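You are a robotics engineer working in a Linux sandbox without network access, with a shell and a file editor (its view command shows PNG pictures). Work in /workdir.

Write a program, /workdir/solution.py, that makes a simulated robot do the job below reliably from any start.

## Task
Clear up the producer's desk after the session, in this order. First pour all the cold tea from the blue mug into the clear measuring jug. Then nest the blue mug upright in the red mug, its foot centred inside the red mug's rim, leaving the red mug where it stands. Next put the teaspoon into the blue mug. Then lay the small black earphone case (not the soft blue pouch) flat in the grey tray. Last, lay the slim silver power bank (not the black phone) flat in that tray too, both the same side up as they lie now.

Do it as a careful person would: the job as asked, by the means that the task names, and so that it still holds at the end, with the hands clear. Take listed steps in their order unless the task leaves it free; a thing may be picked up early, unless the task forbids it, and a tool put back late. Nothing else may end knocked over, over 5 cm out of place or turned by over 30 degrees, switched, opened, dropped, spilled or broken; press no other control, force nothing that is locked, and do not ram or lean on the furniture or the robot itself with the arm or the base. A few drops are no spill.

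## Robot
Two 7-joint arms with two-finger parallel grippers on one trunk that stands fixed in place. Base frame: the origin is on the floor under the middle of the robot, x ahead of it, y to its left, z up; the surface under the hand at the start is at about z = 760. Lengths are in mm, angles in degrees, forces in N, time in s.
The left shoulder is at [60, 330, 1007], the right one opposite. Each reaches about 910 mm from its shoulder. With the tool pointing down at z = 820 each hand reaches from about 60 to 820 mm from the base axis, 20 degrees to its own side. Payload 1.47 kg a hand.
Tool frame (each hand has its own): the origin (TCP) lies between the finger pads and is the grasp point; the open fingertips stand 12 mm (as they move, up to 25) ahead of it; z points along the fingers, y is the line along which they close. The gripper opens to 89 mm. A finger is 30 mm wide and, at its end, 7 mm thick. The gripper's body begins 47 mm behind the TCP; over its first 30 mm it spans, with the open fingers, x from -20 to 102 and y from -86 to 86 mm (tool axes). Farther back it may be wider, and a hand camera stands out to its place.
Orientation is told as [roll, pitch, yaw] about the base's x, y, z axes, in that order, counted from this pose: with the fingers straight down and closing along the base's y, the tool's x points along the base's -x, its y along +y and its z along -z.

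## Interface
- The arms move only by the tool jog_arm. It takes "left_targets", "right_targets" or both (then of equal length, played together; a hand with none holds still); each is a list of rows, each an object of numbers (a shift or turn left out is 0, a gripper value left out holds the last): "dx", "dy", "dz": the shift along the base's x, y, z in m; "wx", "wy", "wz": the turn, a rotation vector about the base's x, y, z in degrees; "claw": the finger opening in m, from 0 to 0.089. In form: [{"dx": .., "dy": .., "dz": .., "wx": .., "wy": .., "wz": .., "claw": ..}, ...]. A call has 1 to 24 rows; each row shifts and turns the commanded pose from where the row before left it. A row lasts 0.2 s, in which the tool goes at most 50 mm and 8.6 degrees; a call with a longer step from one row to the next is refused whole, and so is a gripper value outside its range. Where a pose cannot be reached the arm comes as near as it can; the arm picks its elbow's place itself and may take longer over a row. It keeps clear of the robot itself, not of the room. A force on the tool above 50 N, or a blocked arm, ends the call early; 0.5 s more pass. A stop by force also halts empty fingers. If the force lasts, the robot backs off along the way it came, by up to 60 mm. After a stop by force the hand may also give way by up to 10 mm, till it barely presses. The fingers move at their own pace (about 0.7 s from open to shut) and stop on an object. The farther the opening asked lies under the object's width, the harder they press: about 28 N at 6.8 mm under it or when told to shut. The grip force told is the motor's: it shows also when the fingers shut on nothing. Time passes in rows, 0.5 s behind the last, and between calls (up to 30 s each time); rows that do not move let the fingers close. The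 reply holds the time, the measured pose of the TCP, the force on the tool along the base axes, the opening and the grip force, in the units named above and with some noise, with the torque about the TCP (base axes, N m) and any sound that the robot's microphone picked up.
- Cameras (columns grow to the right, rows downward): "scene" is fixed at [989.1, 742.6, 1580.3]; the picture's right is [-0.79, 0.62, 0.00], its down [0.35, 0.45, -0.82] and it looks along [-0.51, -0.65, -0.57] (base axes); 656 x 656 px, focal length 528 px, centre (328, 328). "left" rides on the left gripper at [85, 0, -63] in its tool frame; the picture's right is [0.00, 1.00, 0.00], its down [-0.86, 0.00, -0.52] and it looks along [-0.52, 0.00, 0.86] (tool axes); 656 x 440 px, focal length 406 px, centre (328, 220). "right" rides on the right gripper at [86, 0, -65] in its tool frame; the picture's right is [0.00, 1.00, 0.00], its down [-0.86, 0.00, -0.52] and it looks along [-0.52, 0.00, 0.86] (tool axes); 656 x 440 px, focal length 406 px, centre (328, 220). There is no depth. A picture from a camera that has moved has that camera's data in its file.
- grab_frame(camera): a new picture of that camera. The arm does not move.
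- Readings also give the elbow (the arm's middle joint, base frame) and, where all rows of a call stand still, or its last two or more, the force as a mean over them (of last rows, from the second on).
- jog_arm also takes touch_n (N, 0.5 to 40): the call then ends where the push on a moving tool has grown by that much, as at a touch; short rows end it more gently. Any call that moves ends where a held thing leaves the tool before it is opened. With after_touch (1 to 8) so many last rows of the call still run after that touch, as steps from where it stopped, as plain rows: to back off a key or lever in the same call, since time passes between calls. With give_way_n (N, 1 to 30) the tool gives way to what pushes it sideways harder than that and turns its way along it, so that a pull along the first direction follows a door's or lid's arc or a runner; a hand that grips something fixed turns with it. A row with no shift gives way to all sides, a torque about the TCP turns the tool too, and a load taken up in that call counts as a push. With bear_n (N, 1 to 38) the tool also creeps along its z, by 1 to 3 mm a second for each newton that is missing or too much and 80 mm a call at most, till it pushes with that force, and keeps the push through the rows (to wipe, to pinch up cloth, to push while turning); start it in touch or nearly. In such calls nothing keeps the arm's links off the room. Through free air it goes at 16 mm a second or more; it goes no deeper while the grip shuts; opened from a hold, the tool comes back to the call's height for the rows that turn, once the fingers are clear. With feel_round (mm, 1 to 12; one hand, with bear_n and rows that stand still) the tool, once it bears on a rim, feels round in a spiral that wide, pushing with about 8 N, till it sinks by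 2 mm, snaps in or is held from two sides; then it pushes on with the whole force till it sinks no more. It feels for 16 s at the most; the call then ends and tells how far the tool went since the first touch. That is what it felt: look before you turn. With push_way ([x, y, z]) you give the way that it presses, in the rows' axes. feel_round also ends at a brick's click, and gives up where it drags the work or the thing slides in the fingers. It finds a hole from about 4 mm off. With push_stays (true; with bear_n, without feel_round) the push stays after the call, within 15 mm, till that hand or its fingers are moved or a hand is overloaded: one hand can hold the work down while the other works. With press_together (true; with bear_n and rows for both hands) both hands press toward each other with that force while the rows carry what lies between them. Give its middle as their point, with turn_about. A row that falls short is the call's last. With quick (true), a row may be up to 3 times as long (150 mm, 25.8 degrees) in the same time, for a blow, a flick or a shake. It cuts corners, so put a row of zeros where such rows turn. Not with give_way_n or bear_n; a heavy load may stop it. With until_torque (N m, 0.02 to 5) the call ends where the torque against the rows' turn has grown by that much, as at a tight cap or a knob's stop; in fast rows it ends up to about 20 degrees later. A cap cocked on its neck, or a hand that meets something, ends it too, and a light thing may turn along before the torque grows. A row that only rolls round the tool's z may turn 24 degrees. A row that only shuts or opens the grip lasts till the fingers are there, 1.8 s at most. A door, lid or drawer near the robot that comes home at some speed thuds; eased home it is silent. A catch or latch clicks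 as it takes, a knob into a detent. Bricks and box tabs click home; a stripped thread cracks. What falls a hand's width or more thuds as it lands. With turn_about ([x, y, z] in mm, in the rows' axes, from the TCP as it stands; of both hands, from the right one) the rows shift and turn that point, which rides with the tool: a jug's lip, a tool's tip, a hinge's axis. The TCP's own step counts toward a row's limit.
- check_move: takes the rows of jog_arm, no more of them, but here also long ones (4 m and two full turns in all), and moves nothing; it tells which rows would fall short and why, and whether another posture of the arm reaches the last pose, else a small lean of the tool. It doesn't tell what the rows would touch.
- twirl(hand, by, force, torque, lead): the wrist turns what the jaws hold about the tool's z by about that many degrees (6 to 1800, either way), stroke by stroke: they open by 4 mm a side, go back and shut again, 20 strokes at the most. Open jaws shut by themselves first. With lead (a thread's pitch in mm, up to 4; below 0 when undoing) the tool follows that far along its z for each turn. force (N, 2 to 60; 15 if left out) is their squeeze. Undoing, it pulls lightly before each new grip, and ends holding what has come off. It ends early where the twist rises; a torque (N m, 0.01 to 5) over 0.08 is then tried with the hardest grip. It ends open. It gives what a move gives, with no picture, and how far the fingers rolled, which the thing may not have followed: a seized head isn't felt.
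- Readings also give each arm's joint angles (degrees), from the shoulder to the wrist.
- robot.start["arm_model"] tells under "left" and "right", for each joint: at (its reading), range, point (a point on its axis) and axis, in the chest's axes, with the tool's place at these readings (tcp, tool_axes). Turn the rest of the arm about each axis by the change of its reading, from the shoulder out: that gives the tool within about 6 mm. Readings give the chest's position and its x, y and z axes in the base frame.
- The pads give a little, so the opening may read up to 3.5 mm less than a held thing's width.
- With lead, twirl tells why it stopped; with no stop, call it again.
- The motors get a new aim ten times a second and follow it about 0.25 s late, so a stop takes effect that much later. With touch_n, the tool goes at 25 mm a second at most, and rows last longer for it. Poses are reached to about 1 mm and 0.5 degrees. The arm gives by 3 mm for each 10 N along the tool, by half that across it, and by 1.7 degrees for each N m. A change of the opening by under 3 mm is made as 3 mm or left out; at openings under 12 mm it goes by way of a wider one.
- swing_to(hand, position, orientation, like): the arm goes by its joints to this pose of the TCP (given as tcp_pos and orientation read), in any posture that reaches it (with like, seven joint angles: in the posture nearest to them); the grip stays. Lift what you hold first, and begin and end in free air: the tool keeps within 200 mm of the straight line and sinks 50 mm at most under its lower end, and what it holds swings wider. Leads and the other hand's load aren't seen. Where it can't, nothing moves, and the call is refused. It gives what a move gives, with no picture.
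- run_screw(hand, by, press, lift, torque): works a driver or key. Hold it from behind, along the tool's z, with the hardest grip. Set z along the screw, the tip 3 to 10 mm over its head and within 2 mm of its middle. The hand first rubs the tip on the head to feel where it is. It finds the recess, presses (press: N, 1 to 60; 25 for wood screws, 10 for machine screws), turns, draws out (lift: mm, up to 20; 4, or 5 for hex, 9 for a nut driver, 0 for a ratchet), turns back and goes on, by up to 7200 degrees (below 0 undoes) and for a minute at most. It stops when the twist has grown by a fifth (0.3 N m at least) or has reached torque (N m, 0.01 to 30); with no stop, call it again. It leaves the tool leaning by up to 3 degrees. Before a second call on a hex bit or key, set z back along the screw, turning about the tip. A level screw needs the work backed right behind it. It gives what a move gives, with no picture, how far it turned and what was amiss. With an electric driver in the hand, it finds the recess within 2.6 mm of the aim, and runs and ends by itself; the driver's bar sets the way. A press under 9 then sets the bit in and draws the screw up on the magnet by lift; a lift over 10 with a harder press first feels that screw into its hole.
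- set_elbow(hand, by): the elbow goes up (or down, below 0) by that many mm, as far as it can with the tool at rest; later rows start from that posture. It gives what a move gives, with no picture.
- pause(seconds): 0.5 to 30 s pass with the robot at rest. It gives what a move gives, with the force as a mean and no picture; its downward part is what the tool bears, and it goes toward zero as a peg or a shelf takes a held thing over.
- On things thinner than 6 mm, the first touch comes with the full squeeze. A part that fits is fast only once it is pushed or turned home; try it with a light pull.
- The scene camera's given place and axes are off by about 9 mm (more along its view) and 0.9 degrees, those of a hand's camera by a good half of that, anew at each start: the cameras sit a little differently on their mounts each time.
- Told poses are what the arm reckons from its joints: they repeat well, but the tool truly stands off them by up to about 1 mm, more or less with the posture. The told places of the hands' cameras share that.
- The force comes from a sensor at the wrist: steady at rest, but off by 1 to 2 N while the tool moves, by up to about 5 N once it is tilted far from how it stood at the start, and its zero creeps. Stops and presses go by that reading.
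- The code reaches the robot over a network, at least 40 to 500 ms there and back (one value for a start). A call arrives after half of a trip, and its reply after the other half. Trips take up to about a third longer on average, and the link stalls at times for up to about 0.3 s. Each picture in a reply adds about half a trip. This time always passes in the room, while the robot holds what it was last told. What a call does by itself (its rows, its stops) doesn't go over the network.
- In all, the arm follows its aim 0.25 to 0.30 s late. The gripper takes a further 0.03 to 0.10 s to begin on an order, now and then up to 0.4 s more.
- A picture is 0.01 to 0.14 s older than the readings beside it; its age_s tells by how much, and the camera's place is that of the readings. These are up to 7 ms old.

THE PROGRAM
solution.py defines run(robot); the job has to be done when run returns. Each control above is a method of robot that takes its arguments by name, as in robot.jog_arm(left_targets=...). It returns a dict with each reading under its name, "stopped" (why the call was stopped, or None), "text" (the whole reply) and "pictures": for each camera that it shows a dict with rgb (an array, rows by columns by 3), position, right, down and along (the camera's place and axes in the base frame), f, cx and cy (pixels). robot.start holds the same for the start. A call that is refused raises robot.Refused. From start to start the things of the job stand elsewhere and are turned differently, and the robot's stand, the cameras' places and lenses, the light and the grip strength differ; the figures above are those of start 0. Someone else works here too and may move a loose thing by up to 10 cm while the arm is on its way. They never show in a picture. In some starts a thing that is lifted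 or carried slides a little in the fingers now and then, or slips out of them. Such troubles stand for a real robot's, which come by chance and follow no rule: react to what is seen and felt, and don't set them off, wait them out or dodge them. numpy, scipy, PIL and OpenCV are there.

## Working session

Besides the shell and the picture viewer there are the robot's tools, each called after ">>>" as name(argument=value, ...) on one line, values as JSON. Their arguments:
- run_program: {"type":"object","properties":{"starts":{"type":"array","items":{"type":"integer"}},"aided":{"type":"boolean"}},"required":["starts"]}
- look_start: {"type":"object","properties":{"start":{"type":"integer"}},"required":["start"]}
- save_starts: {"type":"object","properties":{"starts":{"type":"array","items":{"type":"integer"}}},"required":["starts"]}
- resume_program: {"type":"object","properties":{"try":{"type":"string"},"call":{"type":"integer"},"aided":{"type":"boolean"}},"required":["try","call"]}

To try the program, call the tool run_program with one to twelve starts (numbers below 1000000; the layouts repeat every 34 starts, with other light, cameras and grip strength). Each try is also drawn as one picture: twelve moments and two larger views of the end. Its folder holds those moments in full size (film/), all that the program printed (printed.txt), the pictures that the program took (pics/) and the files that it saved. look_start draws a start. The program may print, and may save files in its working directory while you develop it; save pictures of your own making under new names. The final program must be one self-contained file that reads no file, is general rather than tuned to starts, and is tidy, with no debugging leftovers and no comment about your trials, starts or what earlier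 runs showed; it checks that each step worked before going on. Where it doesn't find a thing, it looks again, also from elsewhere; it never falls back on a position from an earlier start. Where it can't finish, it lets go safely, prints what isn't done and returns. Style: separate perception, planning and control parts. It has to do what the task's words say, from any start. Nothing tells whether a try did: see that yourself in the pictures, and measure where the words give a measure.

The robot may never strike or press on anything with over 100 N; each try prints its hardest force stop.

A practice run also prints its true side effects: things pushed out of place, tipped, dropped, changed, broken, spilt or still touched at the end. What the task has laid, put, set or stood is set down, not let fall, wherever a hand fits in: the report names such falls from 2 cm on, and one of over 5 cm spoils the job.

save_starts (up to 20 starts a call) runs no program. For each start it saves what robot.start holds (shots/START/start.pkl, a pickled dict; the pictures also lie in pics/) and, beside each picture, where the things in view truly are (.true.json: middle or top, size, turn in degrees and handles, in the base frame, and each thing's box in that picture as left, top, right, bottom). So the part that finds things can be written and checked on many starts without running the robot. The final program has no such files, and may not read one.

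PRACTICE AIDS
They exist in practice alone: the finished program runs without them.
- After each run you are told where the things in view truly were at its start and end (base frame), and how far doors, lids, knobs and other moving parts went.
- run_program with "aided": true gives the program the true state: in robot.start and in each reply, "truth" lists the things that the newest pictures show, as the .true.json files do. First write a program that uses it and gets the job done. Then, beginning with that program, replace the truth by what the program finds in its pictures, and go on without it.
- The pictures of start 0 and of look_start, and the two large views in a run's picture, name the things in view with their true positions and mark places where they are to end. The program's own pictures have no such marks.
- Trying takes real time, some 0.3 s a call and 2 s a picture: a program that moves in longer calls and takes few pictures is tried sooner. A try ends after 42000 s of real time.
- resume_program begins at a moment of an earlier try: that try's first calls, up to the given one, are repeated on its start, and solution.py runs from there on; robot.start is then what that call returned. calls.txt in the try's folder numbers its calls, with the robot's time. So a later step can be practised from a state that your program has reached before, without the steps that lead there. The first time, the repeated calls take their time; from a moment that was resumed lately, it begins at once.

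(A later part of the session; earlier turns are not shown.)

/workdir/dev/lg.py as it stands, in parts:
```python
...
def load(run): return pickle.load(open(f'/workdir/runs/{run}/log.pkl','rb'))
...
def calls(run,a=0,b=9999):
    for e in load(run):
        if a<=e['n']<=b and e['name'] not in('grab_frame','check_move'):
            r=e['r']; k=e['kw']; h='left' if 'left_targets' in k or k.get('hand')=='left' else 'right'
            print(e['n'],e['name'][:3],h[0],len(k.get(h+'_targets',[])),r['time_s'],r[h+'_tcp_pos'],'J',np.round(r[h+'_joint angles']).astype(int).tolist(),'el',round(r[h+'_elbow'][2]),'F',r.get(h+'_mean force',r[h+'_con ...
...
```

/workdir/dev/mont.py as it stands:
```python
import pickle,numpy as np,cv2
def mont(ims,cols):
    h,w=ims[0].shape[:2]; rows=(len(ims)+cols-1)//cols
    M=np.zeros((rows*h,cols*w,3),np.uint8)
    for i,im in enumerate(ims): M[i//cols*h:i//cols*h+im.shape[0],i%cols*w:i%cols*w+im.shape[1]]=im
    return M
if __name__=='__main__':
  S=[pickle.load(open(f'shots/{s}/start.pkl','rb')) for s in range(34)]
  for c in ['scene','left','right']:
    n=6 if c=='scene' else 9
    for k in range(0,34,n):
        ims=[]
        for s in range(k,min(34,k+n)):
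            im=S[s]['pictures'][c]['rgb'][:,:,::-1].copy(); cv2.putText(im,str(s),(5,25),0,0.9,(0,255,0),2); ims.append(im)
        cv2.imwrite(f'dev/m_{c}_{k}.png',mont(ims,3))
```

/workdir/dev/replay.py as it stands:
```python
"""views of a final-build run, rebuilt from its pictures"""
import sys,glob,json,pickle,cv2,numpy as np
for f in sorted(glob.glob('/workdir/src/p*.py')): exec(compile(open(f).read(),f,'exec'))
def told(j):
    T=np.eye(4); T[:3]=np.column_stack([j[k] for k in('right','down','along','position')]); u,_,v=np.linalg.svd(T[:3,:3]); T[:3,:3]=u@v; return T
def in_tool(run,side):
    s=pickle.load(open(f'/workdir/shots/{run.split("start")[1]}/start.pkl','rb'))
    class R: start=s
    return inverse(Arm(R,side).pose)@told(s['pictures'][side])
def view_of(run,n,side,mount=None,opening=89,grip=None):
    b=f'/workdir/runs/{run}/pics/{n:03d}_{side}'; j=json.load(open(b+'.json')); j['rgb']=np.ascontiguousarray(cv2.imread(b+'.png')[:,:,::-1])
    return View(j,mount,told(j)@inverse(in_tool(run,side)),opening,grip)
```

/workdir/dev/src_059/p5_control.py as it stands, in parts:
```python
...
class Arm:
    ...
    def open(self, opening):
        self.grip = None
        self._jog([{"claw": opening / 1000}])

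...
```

```bash
cd /workdir && cat > dev/ends3.py <<'E'
import numpy as np,glob,cv2,sys
sys.path.insert(0,'dev')
from mont import mont
ims=[]
for d in sorted(glob.glob(f'runs/{sys.argv[1]}_*')):
    F=sorted(glob.glob(d+'/pics/*.png'),key=lambda f:int(f.split('/')[-1].split('_')[0]))
    for f in F[-2:]:
        im=(255*(cv2.imread(f)/255.)**.7).astype(np.uint8)[20:360,110:546]; im=cv2.resize(im,None,fx=.52,fy=.52,interpolation=cv2.INTER_AREA); cv2.putText(im,d[-3:],(3,14),0,.5,(0,255,0),1); ims.append(im)
cv2.imwrite('dev/v.png',mont(ims,6))
E
python dev/ends3.py 059; python - <<'E'
import numpy as np
D={169:(759,-228,-171,761,-217,154),170:(691,-68,168,694,-63,149),171:(758,-152,-146,775,-159,-83),172:(723,-120,-128,716,-105,175),175:(514,-156,-108,526,-156,-71),176:(608,-94,8,573,-92,168),181:(605,-82,40,609,-98,-11),191:(634,-342,-174,663,-354,-52),196:(551,-168,-151,568,-141,87),198:(571,-88,-129,565,-78,-167),199:(564,-107,-156,580,-118,-90),200:(572,-69,90,573,-105,-86)}
ax=lambda x,y,a:np.array([x,y])-18.3*np.array([np.cos(np.radians(a)),np.sin(np.radians(a))])
print({k:round(float(np.linalg.norm(ax(*v[:3])-ax(*v[3:]))),1) for k,v in D.items()})
E
sed -n 1,12p dev/endlean.py | cut -c1-200; awk '{printf "%s:%s:%s ", $1,$2,substr($4,1,3)}' runs/059_start191/calls.txt | tr ' ' '\n' | sed -n 72,112p | tr '\n' ' '; ls runs/059_start191/pics | grep png | sed -n 17,30p | tr '\n' ' '
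```

```text
{169: 0.4, 170: 1.0, 171: 1.0, 172: 1.0, 175: 0.4, 176: 1.3, 181: 0.7, 191: 0.7, 196: 0.2, 198: 0.3, 199: 0.7, 200: 0.6}
exec(open('/workdir/dev/replay.py').read())
sys.path.insert(0,'dev'); from layouts import layout
M={**pickle.load(open('dev/mf0.pkl','rb')),**pickle.load(open('dev/mf1.pkl','rb'))}
for run in sorted(M):
    if run[:3]<'042': continue
    s=int(run.split('start')[1]); o=layout(s%34); red=standing([*o['red'][:2],DESK],0); L=[]
    for n in sorted(int(f.split('/')[-1].split('_')[0]) for f in glob.glob(f'/workdir/runs/{run}/pics/*_right.png'))[12:]:
        v=view_of(run,n,'right',M[run],40)
        if level_distance(v.camera,red)<110 and 1125<v.camera[2,3]<1215:
            m=nested_mug(v,red,0); L.append((n,m is not None and round(float(lean_of(m)),1)))
    print(s,L)
72:123.5:pau 73:123.7:gra 74:138.4:jog 75:139.8:jog 76:140.9:pau 77:141.0:gra 78:143.8:che 79:144.7:jog 80:147.2:jog 81:149.4:set 82:150.6:jog 83:151.8:pau 84:151.9:gra 85:153.4:jog 86:154.3:jog 87:155.5:pau 88:155.6:gra 89:156.7:jog 90:160.8:jog 91:162.1:jog 92:163.2:pau 93:164.7:jog 94:165.9:pau 95:166.0:gra 96:166.6:che 97:168.8:jog 98:169.9:jog 99:172.0:jog 100:174.3:jog 101:176.6:jog 102:177.7:pau 103:177.9:gra 104:180.9:che 105:182.0:jog 106:183.9:jog 107:185.1:pau 108:185.2:gra 109:186.7:jog 110:187.6:jog 111:188.7:pau 112:188.9:gra 085_right.png 091_right.png 096_right.png 104_right.png 109_right.png 117_right.png 126_right.png 132_right.png 136_right.png 144_right.png 150_right.png 155_right.png 166_right.png 172_right.png 
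```

View /workdir/dev/v.png

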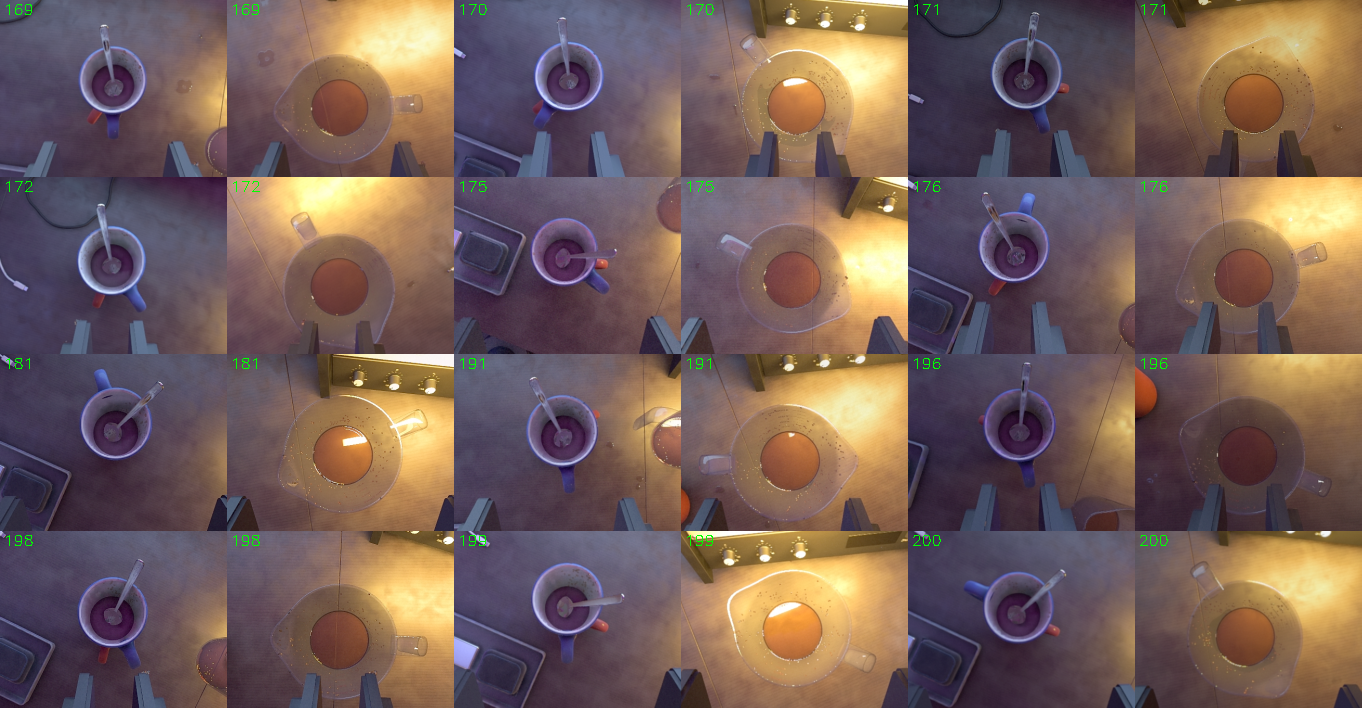

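View /workdir/runs/059_start191/film.png

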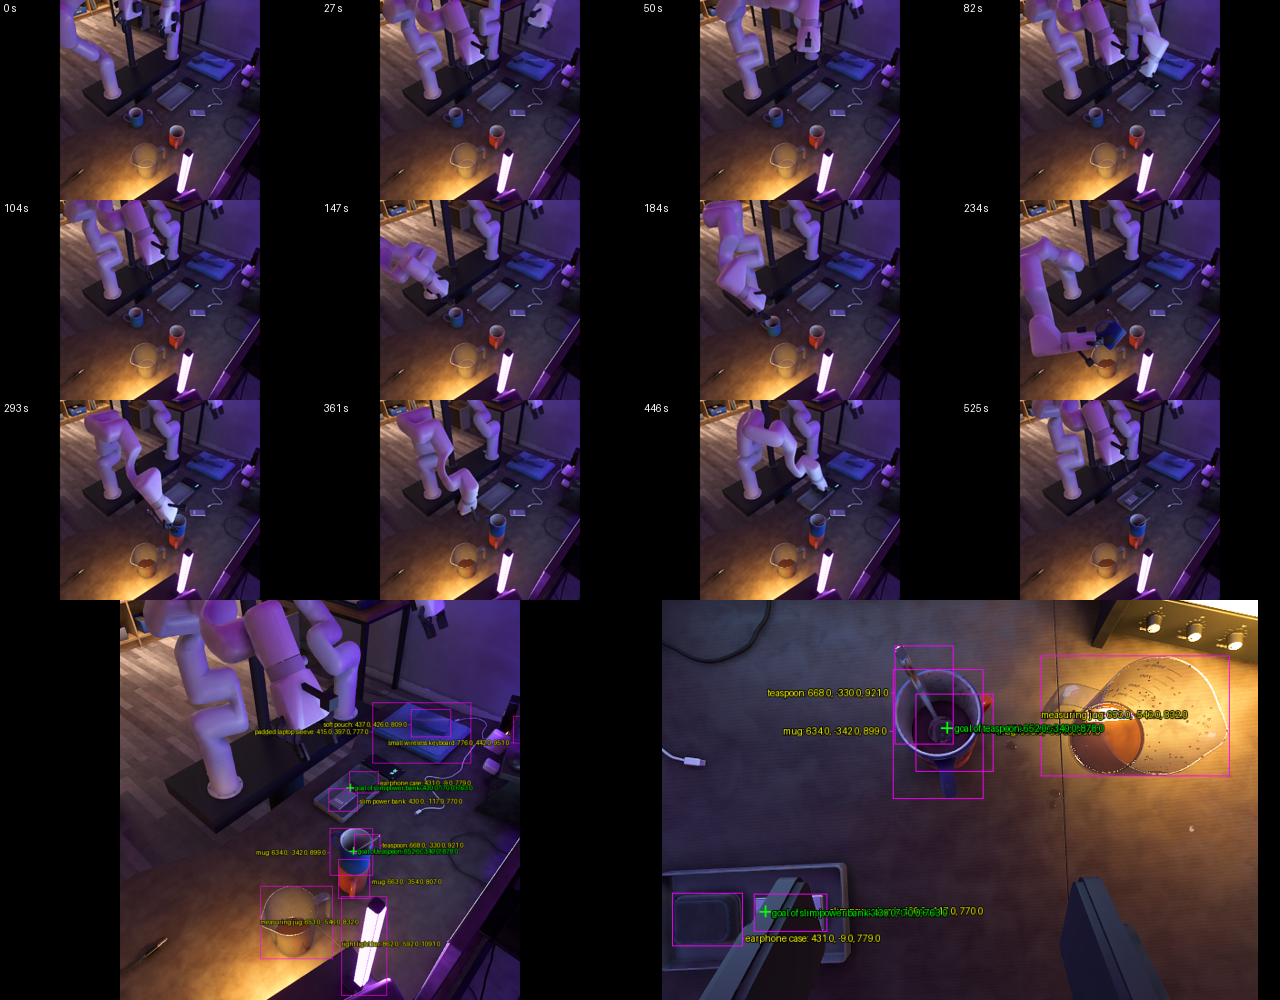

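>>> run_program(starts=[173,174,177,178,179,180,182,183,184,185,186,187], aided=false)

```text
start 173: the program ran to its end; ended at 409 s after 282 calls; force stops 0; side effects: none; picture: runs/060_start173/film.png
truly, at the start (base frame, mm): mug middle [395.0, -440.0, 807.0], turned -4.0 degrees; measuring jug middle [718.0, -428.0, 832.0], turned 155.0 degrees; mug middle [661.0, -242.0, 807.0], turned 85.0 degrees; teaspoon middle [451.0, -311.0, 767.0], turned -131.0 degrees; earphone case middle [472.0, 361.0, 809.0], turned -113.0 degrees; drive tray top [480.0, -20.0, 763.0], turned -90.0 degrees; slim power bank middle [623.0, -93.0, 766.0], turned 8.0 degrees
truly, at the end (base frame, mm): mug middle [677.0, -267.0, 899.0], turned -20.0 degrees; measuring jug middle [718.0, -428.0, 832.0], turned 155.0 degrees; mug middle [661.0, -242.0, 807.0], turned 85.0 degrees; teaspoon middle [678.0, -261.0, 920.0], turned 177.0 degrees; earphone case middle [480.0, -82.0, 779.0], turned 179.0 degrees; drive tray top [480.0, -20.0, 763.0], turned -90.0 degrees; slim power bank middle [480.0, 24.0, 770.0], turned 0.0 degrees; soft pouch middle [487.0, 476.0, 809.0]; padded laptop sleeve middle [465.0, 447.0, 777.0], turned -89.0 degrees; right light bar middle [912.0, -542.0, 1091.0], turned -90.0 degrees
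truly, parts that move: headphone amplifier singer level knob turns from 0 (shut) to 270 (open) degrees: -0 at the start, -0 to -0 on the way, -0 at the end; microphone preamp gain knob turns from 0 (shut) to 270 (open) degrees: -0 at the start, -0 to -0 on the way, -0 at the end; microphone preamp low cut selector turns from 0 (shut) to 120 (open) degrees: -0 at the start, -0 to -0 on the way, -0 at the end; microphone preamp pad switch turns from -7 (shut) to 7 (open) degrees: -7 at the start, -7 to -7 on the way, -7 at the end; headphone amplifier drums level knob turns from 0 (shut) to 270 (open) degrees: -0 at the start, -0 to -0 on the way, -0 at the end; headphone amplifier guest level knob turns from 0 (shut) to 270 (open) degrees: -0 at the start, -0 to -0 on the way, -0 at the end; left light bar power key slides from 0 (shut) to 3 (open) mm: -0 at the start, -0 to -0 on the way, -0 at the end
The desk is cleared.

start 174: the program ran to its end; ended at 466 s after 281 calls; force stops 0; side effects: none; picture: runs/060_start174/film.png
truly, at the start (base frame, mm): mug middle [477.0, -362.0, 807.0], turned 59.0 degrees; measuring jug middle [688.0, -256.0, 832.0], turned -96.0 degrees; mug middle [634.0, -74.0, 807.0], turned -85.0 degrees; teaspoon middle [301.0, -80.0, 767.0], turned -80.0 degrees; earphone case middle [312.0, 460.0, 809.0], turned -13.0 degrees; drive tray top [430.0, 80.0, 763.0], turned -90.0 degrees; slim power bank middle [700.0, 102.0, 766.0], turned -3.0 degrees
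truly, at the end (base frame, mm): mug middle [615.0, -53.0, 899.0], turned 171.0 degrees; measuring jug middle [688.0, -256.0, 832.0], turned -96.0 degrees; mug middle [634.0, -74.0, 807.0], turned -86.0 degrees; teaspoon middle [653.0, -51.0, 922.0], turned -167.0 degrees; earphone case middle [431.0, 16.0, 779.0], turned 179.0 degrees; drive tray top [430.0, 80.0, 763.0], turned -90.0 degrees; slim power bank middle [431.0, 124.0, 770.0], turned 0.0 degrees; right light bar middle [862.0, -442.0, 1091.0], turned -90.0 degrees; soft pouch middle [437.0, 576.0, 809.0]; microphone preamp gain knob middle [801.0, -471.0, 875.0], turned to -0.0 degrees (shut 0.0, open 270.0); mobile phone middle [425.0, 269.0, 764.0], turned -93.0 degrees; microphone preamp low cut selector middle [786.0, -529.0, 875.0], turned to -0.0 degrees (shut 0.0, open 120.0); padded laptop sleeve middle [415.0, 547.0, 777.0], turned -89.0 degrees
truly, parts that move: microphone preamp gain knob turns from 0 (shut) to 270 (open) degrees: -0 at the start, -0 to -0 on the way, -0 at the end; microphone preamp low cut selector turns from 0 (shut) to 120 (open) degrees: -0 at the start, -0 to -0 on the way, -0 at the end; microphone preamp pad switch turns from -7 (shut) to 7 (open) degrees: -7 at the start, -7 to -7 on the way, -7 at the end; headphone amplifier singer level knob turns from 0 (shut) to 270 (open) degrees: -0 at the start, -0 to -0 on the way, -0 at the end; headphone amplifier drums level knob turns from 0 (shut) to 270 (open) degrees: -0 at the start, -0 to -0 on the way, -0 at the end; headphone amplifier guest level knob turns from 0 (shut) to 270 (open) degrees: -0 at the start, -0 to -0 on the way, -0 at the end; right light bar power key slides from 0 (shut) to 3 (open) mm: -0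 at the start, -0 to -0 on the way, -0 at the end; left light bar power key slides from 0 (shut) to 3 (open) mm: -0 at the start, -0 to -0 on the way, -0 at the end
The desk is cleared.

start 177: the program ran to its end; ended at 952 s after 621 calls; force stops 0; side effects: power bank was dropped, not set down; slim power bank was let fall 10 cm into its place; picture: runs/060_start177/film.png
truly, at the start (base frame, mm): mug middle [511.0, -413.0, 807.0], turned -89.0 degrees; measuring jug middle [671.0, -358.0, 832.0], turned -113.0 degrees; mug middle [718.0, -86.0, 807.0], turned -58.0 degrees; teaspoon middle [461.0, -103.0, 767.0], turned 170.0 degrees; earphone case middle [407.0, 458.0, 809.0], turned -45.0 degrees; drive tray top [530.0, 80.0, 763.0], turned -90.0 degrees; slim power bank middle [680.0, 63.0, 766.0], turned 170.0 degrees
truly, at the end (base frame, mm): 
truly, parts that move: microphone preamp gain knob turns from 0 (shut) to 270 (open) degrees: -0 at the start, -0 to -0 on the way, -0 at the end; headphone amplifier singer level knob turns from 0 (shut) to 270 (open) degrees: -0 at the start, -0 to -0 on the way, -0 at the end; headphone amplifier drums level knob turns from 0 (shut) to 270 (open) degrees: -0 at the start, -0 to -0 on the way, -0 at the end; headphone amplifier guest level knob turns from 0 (shut) to 270 (open) degrees: -0 at the start, -0 to -0 on the way, -0 at the end; microphone preamp low cut selector turns from 0 (shut) to 120 (open) degrees: -0 at the start, -0 to -0 on the way, -0 at the end; microphone preamp pad switch turns from -7 (shut) to 7 (open) degrees: -7 at the start, -7 to -7 on the way, -7 at the end
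Setback: the power bank left the fingers
Setback: the power bank left the fingers
Setback: the power bank left the fingers
Setback: the power bank is not where it was expected
Setback: the power bank is not where it was expected
Setback: the right hand fell short
Setback: the right hand fell short
Not done: laying the power bank in the tray; seeing that all still holds

start 178: the program ran to its end; ended at 512 s after 277 calls; force stops 0; side effects: none; picture: runs/060_start178/film.png
truly, at the start (base frame, mm): mug middle [497.0, -487.0, 807.0], turned -5.0 degrees; measuring jug middle [567.0, -319.0, 832.0], turned 176.0 degrees; mug middle [730.0, -306.0, 807.0], turned -79.0 degrees; teaspoon middle [378.0, -305.0, 767.0], turned -124.0 degrees; earphone case middle [353.0, 419.0, 809.0], turned -94.0 degrees; drive tray top [480.0, -20.0, 763.0], turned -90.0 degrees; slim power bank middle [737.0, -95.0, 766.0], turned 110.0 degrees; drive tray middle [480.0, -20.0, 772.0], turned -90.0 degrees; mobile phone middle [475.0, 169.0, 764.0], turned -93.0 degrees
truly, at the end (base frame, mm): mug middle [741.0, -300.0, 899.0], turned -40.0 degrees; measuring jug middle [567.0, -319.0, 832.0], turned 176.0 degrees; mug middle [730.0, -306.0, 807.0], turned -79.0 degrees; teaspoon middle [746.0, -291.0, 921.0], turned 173.0 degrees; earphone case middle [480.0, -80.0, 779.0], turned -180.0 degrees; drive tray top [480.0, -20.0, 763.0], turned -90.0 degrees; slim power bank middle [481.0, 37.0, 770.0], turned 180.0 degrees; soft pouch middle [487.0, 476.0, 809.0]; padded laptop sleeve middle [465.0, 447.0, 777.0], turned -89.0 degrees
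truly, parts that move: headphone amplifier singer level knob turns from 0 (shut) to 270 (open) degrees: -0 at the start, -0 to -0 on the way, -0 at the end; microphone preamp gain knob turns from 0 (shut) to 270 (open) degrees: -0 at the start, -0 to -0 on the way, -0 at the end; microphone preamp low cut selector turns from 0 (shut) to 120 (open) degrees: -0 at the start, -0 to -0 on the way, -0 at the end; microphone preamp pad switch turns from -7 (shut) to 7 (open) degrees: -7 at the start, -7 to -7 on the way, -7 at the end; power panel mains switch turns from -7 (shut) to 7 (open) degrees: 7 at the start, 7 to 7 on the way, 7 at the end
The desk is cleared.

start 179: the program ran to its end; ended at 566 s after 303 calls; force stops 0; side effects: none; picture: runs/060_start179/film.png
truly, at the start (base frame, mm): mug middle [556.0, -265.0, 807.0], turned -98.0 degrees; measuring jug middle [725.0, -523.0, 832.0], turned -94.0 degrees; mug middle [729.0, -285.0, 807.0], turned -97.0 degrees; teaspoon middle [452.0, -313.0, 767.0], turned 109.0 degrees; earphone case middle [396.0, 414.0, 809.0], turned -172.0 degrees; drive tray top [530.0, 30.0, 763.0], turned -90.0 degrees; slim power bank middle [681.0, 43.0, 766.0], turned 82.0 degrees
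truly, at the end (base frame, mm): mug middle [745.0, -278.0, 899.0], turned -37.0 degrees; measuring jug middle [725.0, -523.0, 832.0], turned -94.0 degrees; mug middle [729.0, -285.0, 807.0], turned -97.0 degrees; teaspoon middle [749.0, -268.0, 921.0], turned 173.0 degrees; earphone case middle [531.0, -30.0, 779.0], turned 1.0 degrees; drive tray top [530.0, 30.0, 763.0], turned -90.0 degrees; slim power bank middle [530.0, 75.0, 770.0], turned 0.0 degrees; soft pouch middle [537.0, 526.0, 809.0]; padded laptop sleeve middle [515.0, 497.0, 777.0], turned -89.0 degrees
truly, parts that move: microphone preamp gain knob turns from 0 (shut) to 270 (open) degrees: -0 at the start, -0 to -0 on the way, -0 at the end; microphone preamp low cut selector turns from 0 (shut) to 120 (open) degrees: -0 at the start, -0 to -0 on the way, -0 at the end; microphone preamp pad switch turns from -7 (shut) to 7 (open) degrees: -7 at the start, -7 to -7 on the way, -7 at the end; headphone amplifier singer level knob turns from 0 (shut) to 270 (open) degrees: -0 at the start, -0 to -0 on the way, -0 at the end; headphone amplifier drums level knob turns from 0 (shut) to 270 (open) degrees: -0 at the start, -0 to -0 on the way, -0 at the end; headphone amplifier guest level knob turns from 0 (shut) to 270 (open) degrees: -0 at the start, -0 to -0 on the way, -0 at the end; microphone preamp phantom power switch turns from -7 (shut) to 7 (open) degrees: -7 at the start, -7 to -7 on the way, -7 at the end; right light bar power key slides from 0 (shut) to 3 (open) mm: -0 at the start, -0 to -0 on the way, -0 at the end
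Setback: the teaspoon is not where it was expected
The desk is cleared.

start 180: the program ran to its end; ended at 466 s after 297 calls; force stops 0; side effects: none; picture: runs/060_start180/film.png
truly, at the start (base frame, mm): mug middle [445.0, -504.0, 807.0], turned -54.0 degrees; measuring jug middle [668.0, -370.0, 832.0], turned 138.0 degrees; mug middle [620.0, -141.0, 807.0], turned 139.0 degrees; teaspoon middle [343.0, -266.0, 767.0], turned 178.0 degrees; earphone case middle [329.0, 369.0, 809.0], turned 103.0 degrees; drive tray top [430.0, -20.0, 763.0], turned -90.0 degrees; slim power bank middle [645.0, -32.0, 766.0], turned -96.0 degrees; drive tray middle [430.0, -20.0, 772.0], turned -90.0 degrees; mobile phone middle [425.0, 169.0, 764.0], turned -93.0 degrees
truly, at the end (base frame, mm): mug middle [651.0, -149.0, 899.0], turned 14.0 degrees; measuring jug middle [668.0, -370.0, 832.0], turned 138.0 degrees; mug middle [620.0, -142.0, 807.0], turned 140.0 degrees; teaspoon middle [654.0, -150.0, 921.0], turned -171.0 degrees; earphone case middle [432.0, -82.0, 779.0], turned 0.0 degrees; drive tray top [430.0, -20.0, 763.0], turned -90.0 degrees; slim power bank middle [430.0, 25.0, 770.0], turned -1.0 degrees; soft pouch middle [437.0, 476.0, 809.0]; right light bar middle [862.0, -542.0, 1091.0], turned -90.0 degrees; padded laptop sleeve middle [415.0, 447.0, 777.0], turned -89.0 degrees
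truly, parts that move: headphone amplifier singer level knob turns from 0 (shut) to 270 (open) degrees: -0 at the start, -0 to -0 on the way, -0 at the end; microphone preamp pad switch turns from -7 (shut) to 7 (open) degrees: -7 at the start, -7 to -7 on the way, -7 at the end; headphone amplifier drums level knob turns from 0 (shut) to 270 (open) degrees: -0 at the start, -0 to -0 on the way, -0 at the end; right light bar power key slides from 0 (shut) to 3 (open) mm: -0 at the start, -0 to -0 on the way, -0 at the end; microphone preamp gain knob turns from 0 (shut) to 270 (open) degrees: -0 at the start, -0 to -0 on the way, -0 at the end; microphone preamp low cut selector turns from 0 (shut) to 120 (open) degrees: -0 at the start, -0 to -0 on the way, -0 at the end
The desk is cleared.

start 182: the program ran to its end; ended at 518 s after 268 calls; force stops 0; side effects: none; picture: runs/060_start182/film.png
truly, at the start (base frame, mm): mug middle [418.0, -295.0, 807.0], turned 123.0 degrees; measuring jug middle [741.0, -444.0, 832.0], turned 7.0 degrees; mug middle [618.0, -109.0, 807.0], turned -108.0 degrees; teaspoon middle [380.0, -133.0, 767.0], turned 26.0 degrees; earphone case middle [444.0, 458.0, 809.0], turned -150.0 degrees; drive tray top [480.0, 80.0, 763.0], turned -90.0 degrees; slim power bank middle [693.0, 52.0, 766.0], turned 146.0 degrees; drive tray middle [480.0, 80.0, 772.0], turned -90.0 degrees
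truly, at the end (base frame, mm): mug middle [607.0, -99.0, 898.0], turned -157.0 degrees; measuring jug middle [741.0, -444.0, 832.0], turned 7.0 degrees; mug middle [618.0, -109.0, 807.0], turned -108.0 degrees; teaspoon middle [638.0, -107.0, 922.0], turned 133.0 degrees; earphone case middle [480.0, 18.0, 779.0], turned -180.0 degrees; drive tray top [480.0, 80.0, 763.0], turned -90.0 degrees; slim power bank middle [481.0, 123.0, 770.0], turned 0.0 degrees; right light bar middle [912.0, -442.0, 1091.0], turned -90.0 degrees; soft pouch middle [487.0, 576.0, 809.0]; mobile phone middle [475.0, 269.0, 764.0], turned -93.0 degrees; padded laptop sleeve middle [465.0, 547.0, 777.0], turned -89.0 degrees
truly, parts that move: microphone preamp gain knob turns from 0 (shut) to 270 (open) degrees: -0 at the start, -0 to -0 on the way, -0 at the end; microphone preamp low cut selector turns from 0 (shut) to 120 (open) degrees: -0 at the start, -0 to -0 on the way, -0 at the end; microphone preamp pad switch turns from -7 (shut) to 7 (open) degrees: -7 at the start, -7 to -7 on the way, -7 at the end; headphone amplifier singer level knob turns from 0 (shut) to 270 (open) degrees: -0 at the start, -0 to -0 on the way, -0 at the end; headphone amplifier drums level knob turns from 0 (shut) to 270 (open) degrees: -0 at the start, -0 to -0 on the way, -0 at the end; headphone amplifier guest level knob turns from 0 (shut) to 270 (open) degrees: -0 at the start, -0 to -0 on the way, -0 at the end; wide screen power key slides from 0 (shut) to 3 (open) mm: -0 at the start, -0 to -0 on the way, -0 at the end; right light bar power key slides from 0 (shut) to 3 (open) mm: -0 at the start, -0 to -0 on the way, -0 at the end
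The desk is cleared.

start 183: the program ran to its end; ended at 493 s after 303 calls; force stops 0; side effects: none; picture: runs/060_start183/film.png
truly, at the start (base frame, mm): mug middle [438.0, -383.0, 807.0], turned 150.0 degrees; measuring jug middle [762.0, -568.0, 832.0], turned 77.0 degrees; mug middle [652.0, -255.0, 807.0], turned 139.0 degrees; teaspoon middle [450.0, -250.0, 767.0], turned 0.0 degrees; earphone case middle [342.0, 483.0, 809.0], turned -9.0 degrees; drive tray top [480.0, -70.0, 763.0], turned -90.0 degrees; slim power bank middle [721.0, -88.0, 766.0], turned -77.0 degrees; mobile phone middle [475.0, 119.0, 764.0], turned -93.0 degrees; drive tray middle [480.0, -70.0, 772.0], turned -90.0 degrees
truly, at the end (base frame, mm): mug middle [651.0, -278.0, 898.0], turned -145.0 degrees; measuring jug middle [762.0, -568.0, 832.0], turned 77.0 degrees; mug middle [652.0, -255.0, 807.0], turned 139.0 degrees; teaspoon middle [668.0, -251.0, 920.0], turned -109.0 degrees; earphone case middle [479.0, -20.0, 779.0], turned -180.0 degrees; drive tray top [480.0, -70.0, 763.0], turned -90.0 degrees; slim power bank middle [480.0, -124.0, 770.0], turned 0.0 degrees; soft pouch middle [487.0, 426.0, 809.0]; padded laptop sleeve middle [465.0, 397.0, 777.0], turned -89.0 degrees
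truly, parts that move: left light bar power key slides from 0 (shut) to 3 (open) mm: -0 at the start, -0 to -0 on the way, -0 at the end; microphone preamp gain knob turns from 0 (shut) to 270 (open) degrees: -0 at the start, -0 to -0 on the way, -0 at the end; microphone preamp low cut selector turns from 0 (shut) to 120 (open) degrees: -0 at the start, -0 to -0 on the way, -0 at the end; microphone preamp pad switch turns from -7 (shut) to 7 (open) degrees: -7 at the start, -7 to -7 on the way, -7 at the end; headphone amplifier guest level knob turns from 0 (shut) to 270 (open) degrees: -0 at the start, -0 to -0 on the way, -0 at the end; headphone amplifier drums level knob turns from 0 (shut) to 270 (open) degrees: -0 at the start, -0 to -0 on the way, -0 at the end; headphone amplifier singer level knob turns from 0 (shut) to 270 (open) degrees: -0 at the start, -0 to -0 on the way, -0 at the end; power panel mains switch turns from -7 (shut) to 7 (open) degrees: 7 at the start, 7 to 7 on the way, 7 at the end
Setback: the teaspoon is not where it was expected
The desk is cleared.

start 184: the program ran to its end; ended at 564 s after 275 calls; force stops 0; side effects: none; picture: runs/060_start184/film.png
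truly, at the start (base frame, mm): mug middle [360.0, -422.0, 807.0], turned 176.0 degrees; measuring jug middle [694.0, -433.0, 832.0], turned 71.0 degrees; mug middle [660.0, 72.0, 807.0], turned -98.0 degrees; teaspoon middle [375.0, -85.0, 767.0], turned 7.0 degrees; earphone case middle [287.0, 542.0, 809.0], turned -178.0 degrees; drive tray top [430.0, 80.0, 763.0], turned -90.0 degrees; slim power bank middle [719.0, -91.0, 766.0], turned 16.0 degrees
truly, at the end (base frame, mm): mug middle [679.0, 85.0, 900.0], turned -16.0 degrees; measuring jug middle [694.0, -433.0, 832.0], turned 71.0 degrees; mug middle [660.0, 72.0, 807.0], turned -98.0 degrees; teaspoon middle [669.0, 88.0, 916.0], turned 168.0 degrees; earphone case middle [429.0, 19.0, 779.0], turned 0.0 degrees; drive tray top [430.0, 80.0, 763.0], turned -90.0 degrees; slim power bank middle [430.0, 124.0, 770.0], turned 0.0 degrees; right light bar middle [862.0, -442.0, 1091.0], turned -90.0 degrees; right light bar power key middle [844.0, -442.0, 960.0], slid to -0.0 (shut 0.0, open 3.0); soft pouch middle [437.0, 576.0, 809.0]; mobile phone middle [425.0, 269.0, 764.0], turned -93.0 degrees; microphone preamp low cut selector middle [786.0, -529.0, 875.0], turned to -0.0 degrees (shut 0.0, open 120.0); padded laptop sleeve middle [415.0, 547.0, 777.0], turned -89.0 degrees
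truly, parts that move: right light bar power key slides from 0 (shut) to 3 (open) mm: -0 at the start, -0 to -0 on the way, -0 at the end; microphone preamp gain knob turns from 0 (shut) to 270 (open) degrees: -0 at the start, -0 to -0 on the way, -0 at the end; microphone preamp low cut selector turns from 0 (shut) to 120 (open) degrees: -0 at the start, -0 to -0 on the way, -0 at the end; microphone preamp pad switch turns from -7 (shut) to 7 (open) degrees: -7 at the start, -7 to -7 on the way, -7 at the end; headphone amplifier singer level knob turns from 0 (shut) to 270 (open) degrees: -0 at the start, -0 to -0 on the way, -0 at the end; headphone amplifier drums level knob turns from 0 (shut) to 270 (open) degrees: -0 at the start, -0 to -0 on the way, -0 at the end; headphone amplifier guest level knob turns from 0 (shut) to 270 (open) degrees: -0 at the start, -0 to -0 on the way, -0 at the end; microphone preamp phantom power switch turns from -7 (shut) to 7 (open) degrees: -7 at the start, -7 to -7 on the way, -7 at the end
The desk is cleared.

start 185: the program ran to its end; ended at 540 s after 307 calls; force stops 0; side effects: none; picture: runs/060_start185/film.png
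truly, at the start (base frame, mm): mug middle [449.0, -468.0, 807.0], turned 55.0 degrees; measuring jug middle [699.0, -355.0, 832.0], turned -180.0 degrees; mug middle [483.0, -299.0, 807.0], turned 24.0 degrees; teaspoon middle [626.0, -107.0, 767.0], turned -89.0 degrees; earphone case middle [365.0, 418.0, 809.0], turned -160.0 degrees; drive tray top [480.0, -20.0, 763.0], turned -90.0 degrees; slim power bank middle [752.0, -114.0, 766.0], turned -77.0 degrees; drive tray middle [480.0, -20.0, 772.0], turned -90.0 degrees; mobile phone middle [475.0, 169.0, 764.0], turned -93.0 degrees
truly, at the end (base frame, mm): mug middle [464.0, -288.0, 899.0], turned 99.0 degrees; measuring jug middle [699.0, -355.0, 832.0], turned -180.0 degrees; mug middle [483.0, -299.0, 807.0], turned 24.0 degrees; teaspoon middle [478.0, -317.0, 920.0], turned 134.0 degrees; earphone case middle [480.0, -83.0, 779.0], turned 180.0 degrees; drive tray top [480.0, -20.0, 763.0], turned -90.0 degrees; slim power bank middle [481.0, 24.0, 770.0], turned 0.0 degrees; soft pouch middle [487.0, 476.0, 809.0]; padded laptop sleeve middle [465.0, 447.0, 777.0], turned -89.0 degrees
truly, parts that move: headphone amplifier singer level knob turns from 0 (shut) to 270 (open) degrees: -0 at the start, -0 to -0 on the way, -0 at the end; microphone preamp gain knob turns from 0 (shut) to 270 (open) degrees: -0 at the start, -0 to -0 on the way, -0 at the end; microphone preamp low cut selector turns from 0 (shut) to 120 (open) degrees: -0 at the start, -0 to -0 on the way, -0 at the end; microphone preamp pad switch turns from -7 (shut) to 7 (open) degrees: -7 at the start, -7 to -7 on the way, -7 at the end; headphone amplifier drums level knob turns from 0 (shut) to 270 (open) degrees: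 -0 at the start, -0 to -0 on the way, -0 at the end; headphone amplifier guest level knob turns from 0 (shut) to 270 (open) degrees: -0 at the start, -0 to -0 on the way, -0 at the end; left light bar power key slides from 0 (shut) to 3 (open) mm: -0 at the start, -0 to -0 on the way, -0 at the end
Setback: the teaspoon is not where it was expected
The desk is cleared.

start 186: the program ran to its end; ended at 515 s after 311 calls; force stops 0; side effects: none; picture: runs/060_start186/film.png
truly, at the start (base frame, mm): mug middle [451.0, -338.0, 807.0], turned -95.0 degrees; measuring jug middle [612.0, -369.0, 832.0], turned -22.0 degrees; mug middle [701.0, 13.0, 807.0], turned 65.0 degrees; teaspoon middle [317.0, -211.0, 767.0], turned -59.0 degrees; earphone case middle [297.0, 407.0, 809.0], turned 180.0 degrees; drive tray top [430.0, 30.0, 763.0], turned -90.0 degrees; slim power bank middle [565.0, 70.0, 766.0], turned 83.0 degrees
truly, at the end (base frame, mm): mug middle [711.0, -7.0, 899.0], turned -13.0 degrees; measuring jug middle [612.0, -369.0, 832.0], turned -22.0 degrees; mug middle [701.0, 13.0, 807.0], turned 66.0 degrees; teaspoon middle [713.0, 3.0, 921.0], turned -165.0 degrees; earphone case middle [433.0, -31.0, 779.0], turned -179.0 degrees; drive tray top [430.0, 30.0, 763.0], turned -90.0 degrees; slim power bank middle [432.0, 76.0, 770.0], turned 0.0 degrees; soft pouch middle [437.0, 526.0, 809.0]; padded laptop sleeve middle [415.0, 497.0, 777.0], turned -89.0 degrees; mobile phone middle [425.0, 219.0, 764.0], turned -93.0 degrees
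truly, parts that move: microphone preamp low cut selector turns from 0 (shut) to 120 (open) degrees: -0 at the start, -0 to -0 on the way, -0 at the end; microphone preamp pad switch turns from -7 (shut) to 7 (open) degrees: -7 at the start, -7 to -7 on the way, -7 at the end; headphone amplifier singer level knob turns from 0 (shut) to 270 (open) degrees: -0 at the start, -0 to -0 on the way, -0 at the end; headphone amplifier drums level knob turns from 0 (shut) to 270 (open) degrees: -0 at the start, -0 to -0 on the way, -0 at the end; headphone amplifier guest level knob turns from 0 (shut) to 270 (open) degrees: -0 at the start, -0 to -0 on the way, -0 at the end; right light bar power key slides from 0 (shut) to 3 (open) mm: -0 at the start, -0 to -0 on the way, -0 at the end; microphone preamp gain knob turns from 0 (shut) to 270 (open) degrees: -0 at the start, -0 to -0 on the way, -0 at the end; keyboard tray slides from 0 (shut) to 170 (open) mm: 0 at the start, 0 to 0 on the way, 0 at the end
Setback: the earphone case is not where it was expected
The desk is cleared.

start 187: the program ran to its end; ended at 543 s after 319 calls; force stops 0; side effects: none; picture: runs/060_start187/film.png
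truly, at the start (base frame, mm): mug middle [511.0, -215.0, 807.0], turned 73.0 degrees; measuring jug middle [730.0, -377.0, 832.0], turned -8.0 degrees; mug middle [739.0, -29.0, 807.0], turned -148.0 degrees; teaspoon middle [488.0, -61.0, 767.0], turned -19.0 degrees; earphone case middle [369.0, 621.0, 809.0], turned 4.0 degrees; drive tray top [480.0, 130.0, 763.0], turned -90.0 degrees; slim power bank middle [764.0, 134.0, 766.0], turned -8.0 degrees
truly, at the end (base frame, mm): mug middle [770.0, -26.0, 899.0], turned -24.0 degrees; measuring jug middle [730.0, -377.0, 832.0], turned -8.0 degrees; mug middle [739.0, -28.0, 807.0], turned -148.0 degrees; teaspoon middle [773.0, -14.0, 921.0], turned -166.0 degrees; earphone case middle [480.0, 71.0, 779.0], turned -180.0 degrees; drive tray top [480.0, 130.0, 763.0], turned -90.0 degrees; slim power bank middle [479.0, 175.0, 770.0], turned 1.0 degrees; right light bar middle [912.0, -392.0, 1091.0], turned -90.0 degrees; mobile phone middle [475.0, 319.0, 764.0], turned -93.0 degrees
truly, parts that move: microphone preamp gain knob turns from 0 (shut) to 270 (open) degrees: -0 at the start, -0 to -0 on the way, -0 at the end; headphone amplifier drums level knob turns from 0 (shut) to 270 (open) degrees: -0 at the start, -0 to -0 on the way, -0 at the end; headphone amplifier singer level knob turns from 0 (shut) to 270 (open) degrees: -0 at the start, -0 to -0 on the way, -0 at the end; headphone amplifier guest level knob turns from 0 (shut) to 270 (open) degrees: -0 at the start, -0 to -0 on the way, -0 at the end; upper screen power key slides from 0 (shut) to 3 (open) mm: -0 at the start, -0 to -0 on the way, -0 at the end; microphone preamp phantom power switch turns from -7 (shut) to 7 (open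) degrees: -7 at the start, -7 to -7 on the way, -7 at the end; microphone preamp low cut selector turns from 0 (shut) to 120 (open) degrees: -0 at the start, -0 to -0 on the way, -0 at the end; microphone preamp pad switch turns from -7 (shut) to 7 (open) degrees: -7 at the start, -7 to -7 on the way, -7 at the end
The desk is cleared.
```

View /workdir/runs/060_start177/film.png

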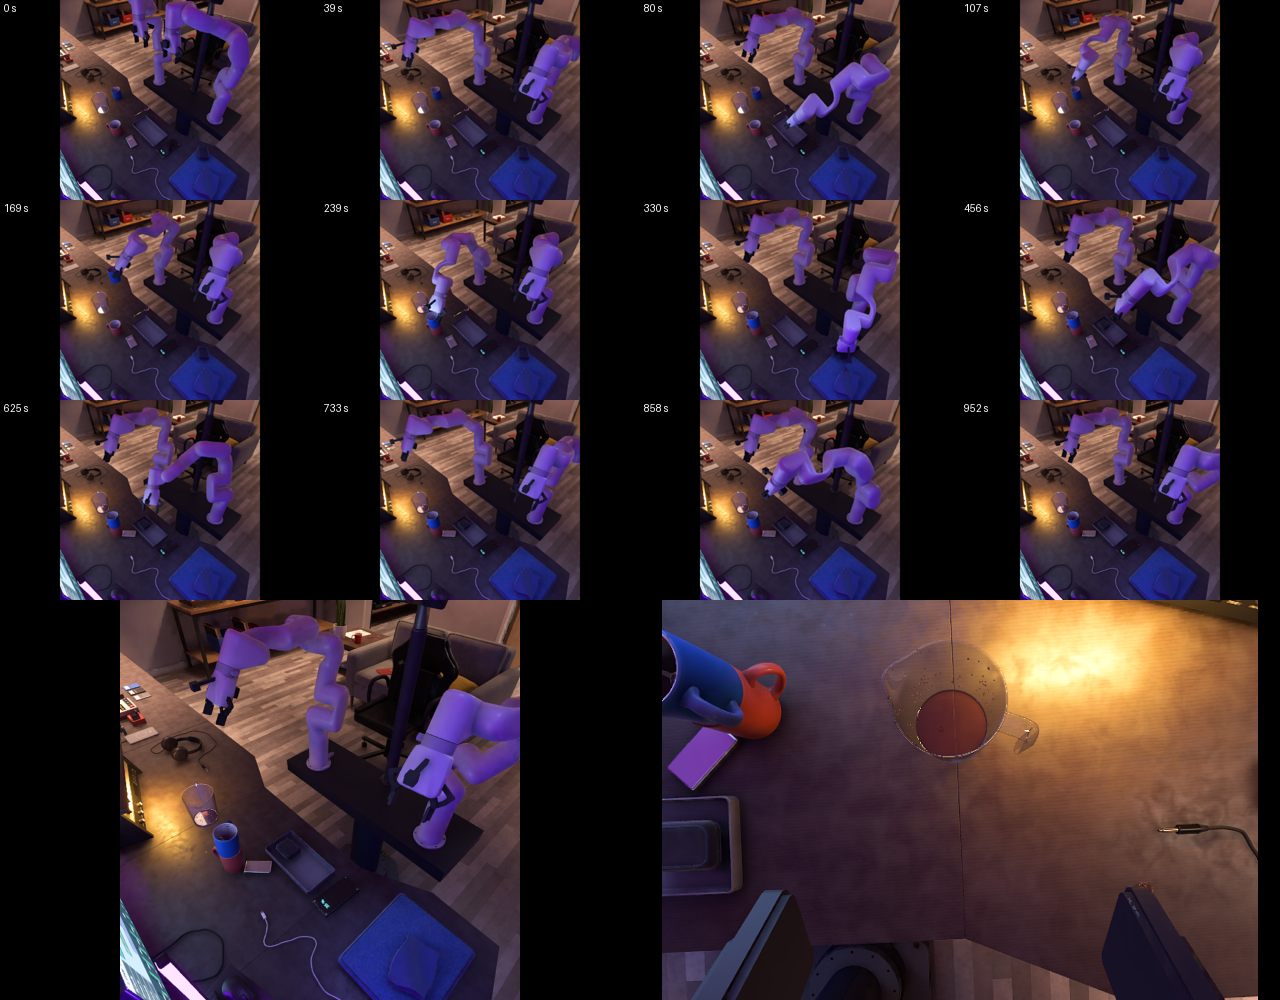

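```bash
cd /workdir && python - <<'E'
import sys,cv2,numpy as np,json,glob
sys.path.insert(0,'dev')
from mont import mont
run='runs/060_start177'
F=sorted((f for f in glob.glob(run+'/pics/*.png') if '/000_' not in f),key=lambda f:int(f.split('/')[-1].split('_')[0]))
C=[l.split() for l in open(run+'/calls.txt') if 'grab_frame' in l]; print(len(F),len(C))
ims=[]
for f,c in list(zip(F,C))[-45:]:
    im=cv2.resize((255*(cv2.imread(f)/255.)**.7).astype(np.uint8),None,fx=.33,fy=.33,interpolation=cv2.INTER_AREA)
    cv2.putText(im,f"c{c[0]} {f.split('/')[-1][:5]} {c[1]}",(3,12),0,.42,(0,255,0),1); ims.append(im)
cv2.imwrite('dev/v.png',mont(ims,7))
E
```

```text
101 101
```

View /workdir/dev/v.png

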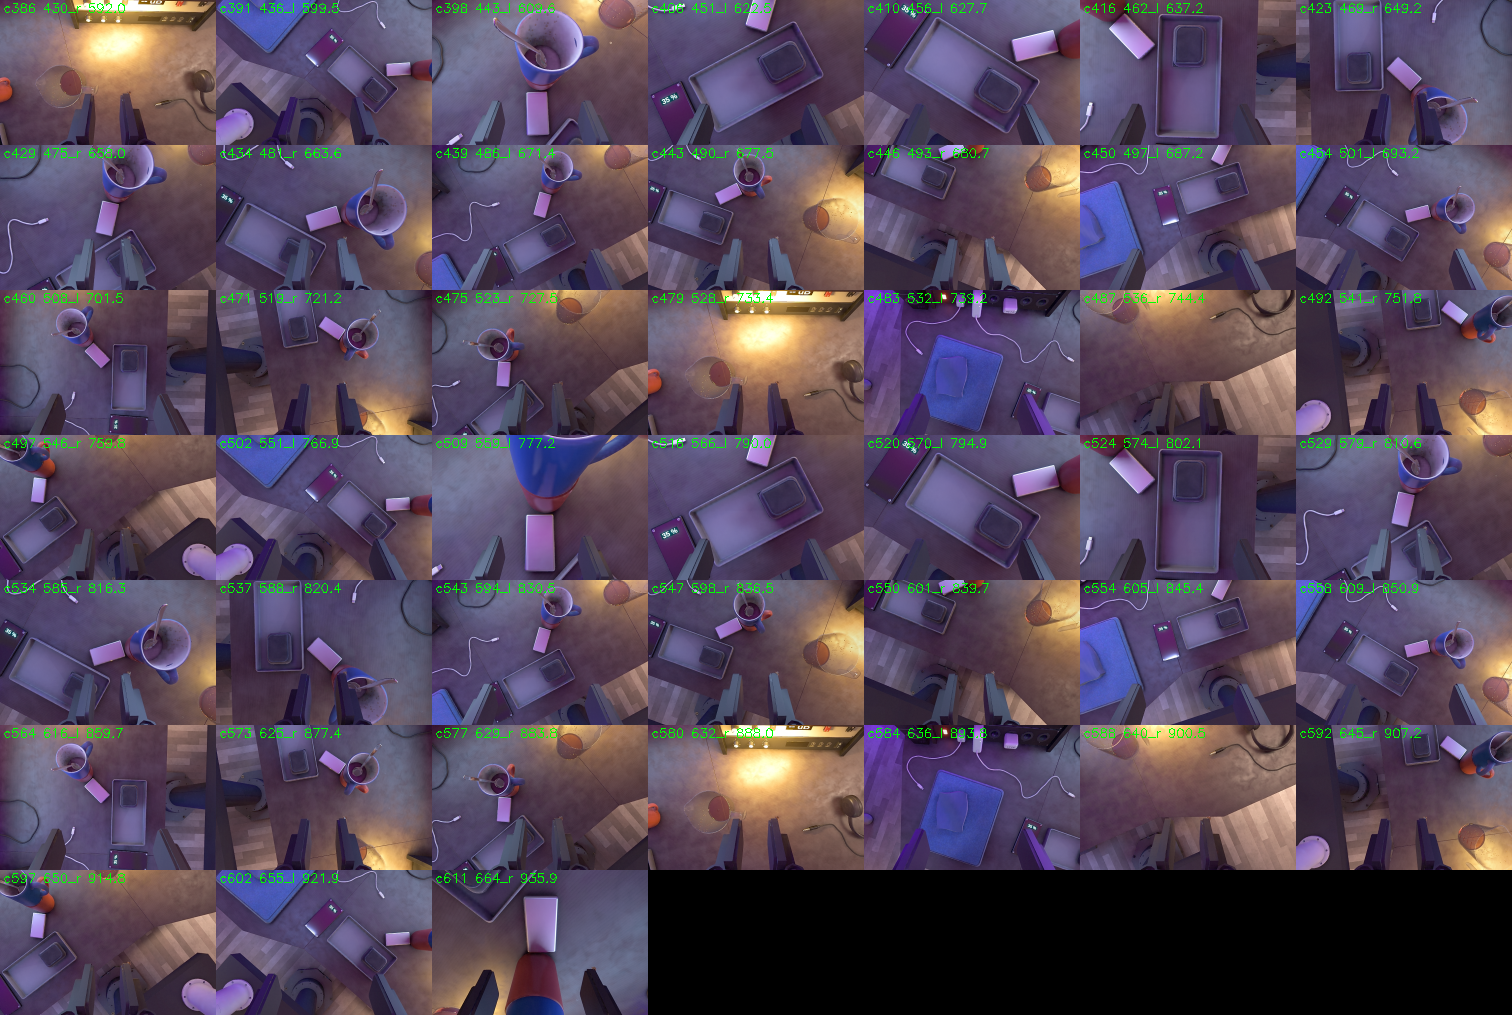

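```bash
cd /workdir && python - <<'E'
import sys,cv2,numpy as np,json,glob
sys.path.insert(0,'dev')
from mont import mont
run='runs/060_start177'
F=sorted((f for f in glob.glob(run+'/pics/*.png') if '/000_' not in f),key=lambda f:int(f.split('/')[-1].split('_')[0]))
C=[l.split() for l in open(run+'/calls.txt') if 'grab_frame' in l]
ims=[]
for f,c in list(zip(F,C))[-69:-49]:
    im=cv2.resize((255*(cv2.imread(f)/255.)**.7).astype(np.uint8),None,fx=.42,fy=.42,interpolation=cv2.INTER_AREA)
    j=json.load(open(f[:-3]+'json'))
    cv2.putText(im,f"c{c[0]} {f.split('/')[-1][:5]} {c[1]} z{j['position'][2]:.0f}",(3,12),0,.42,(0,255,0),1); ims.append(im)
cv2.imwrite('dev/v.png',mont(ims,5))
E
awk '{printf "%s:%s:%s ", $1,$2,substr($4,1,3)}' runs/060_start177/calls.txt | tr ' ' '\n' | sed -n 232,345p | grep -v "pau\|che" | tr '\n' ' '
```

```text
233:363.4:gra 234:365.2:jog 235:366.9:jog 237:368.1:gra 239:370.4:jog 240:372.9:jog 241:374.3:jog 242:376.0:jog 244:377.2:gra 245:378.8:jog 247:380.0:gra 248:382.6:jog 249:383.9:jog 251:386.5:jog 252:387.6:jog 253:389.6:jog 254:391.4:jog 255:393.9:jog 256:396.1:jog 257:399.1:jog 258:400.8:set 260:402.0:gra 262:404.5:jog 263:405.3:jog 264:406.3:set 265:408.9:jog 266:409.8:set 267:412.4:jog 268:413.6:set 269:415.2:jog 270:416.2:set 271:417.9:jog 272:419.0:set 274:420.2:gra 275:422.0:jog 276:423.1:set 277:425.2:jog 278:426.2:set 280:427.5:gra 281:428.5:jog 282:429.3:jog 283:431.8:jog 284:433.1:jog 286:435.5:jog 287:437.0:jog 288:439.0:jog 289:441.0:jog 290:442.2:set 291:444.5:jog 292:445.5:set 293:447.7:jog 294:448.9:set 295:453.4:swi 296:455.9:jog 297:457.8:jog 299:459.0:gra 301:461.2:jog 302:463.7:jog 303:466.1:jog 304:467.3:set 305:469.2:jog 306:470.9:jog 308:472.1:gra 309:473.5:jog 311:474.7:gra 312:475.7:jog 313:476.6:jog 314:479.0:jog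 315:480.4:jog 317:482.8:jog 319:484.3:jog 320:487.1:jog 321:489.5:jog 322:490.6:jog 323:492.6:jog 324:493.7:jog 325:496.6:jog 326:500.1:jog 328:501.3:gra 329:504.7:jog 331:505.9:gra 332:508.6:jog 333:511.0:jog 335:512.3:gra 336:515.3:jog 337:516.4:set 338:519.9:jog 340:521.1:gra 341:524.8:jog 342:527.5:jog 344:528.7:gra 345:531.5:jog 
```

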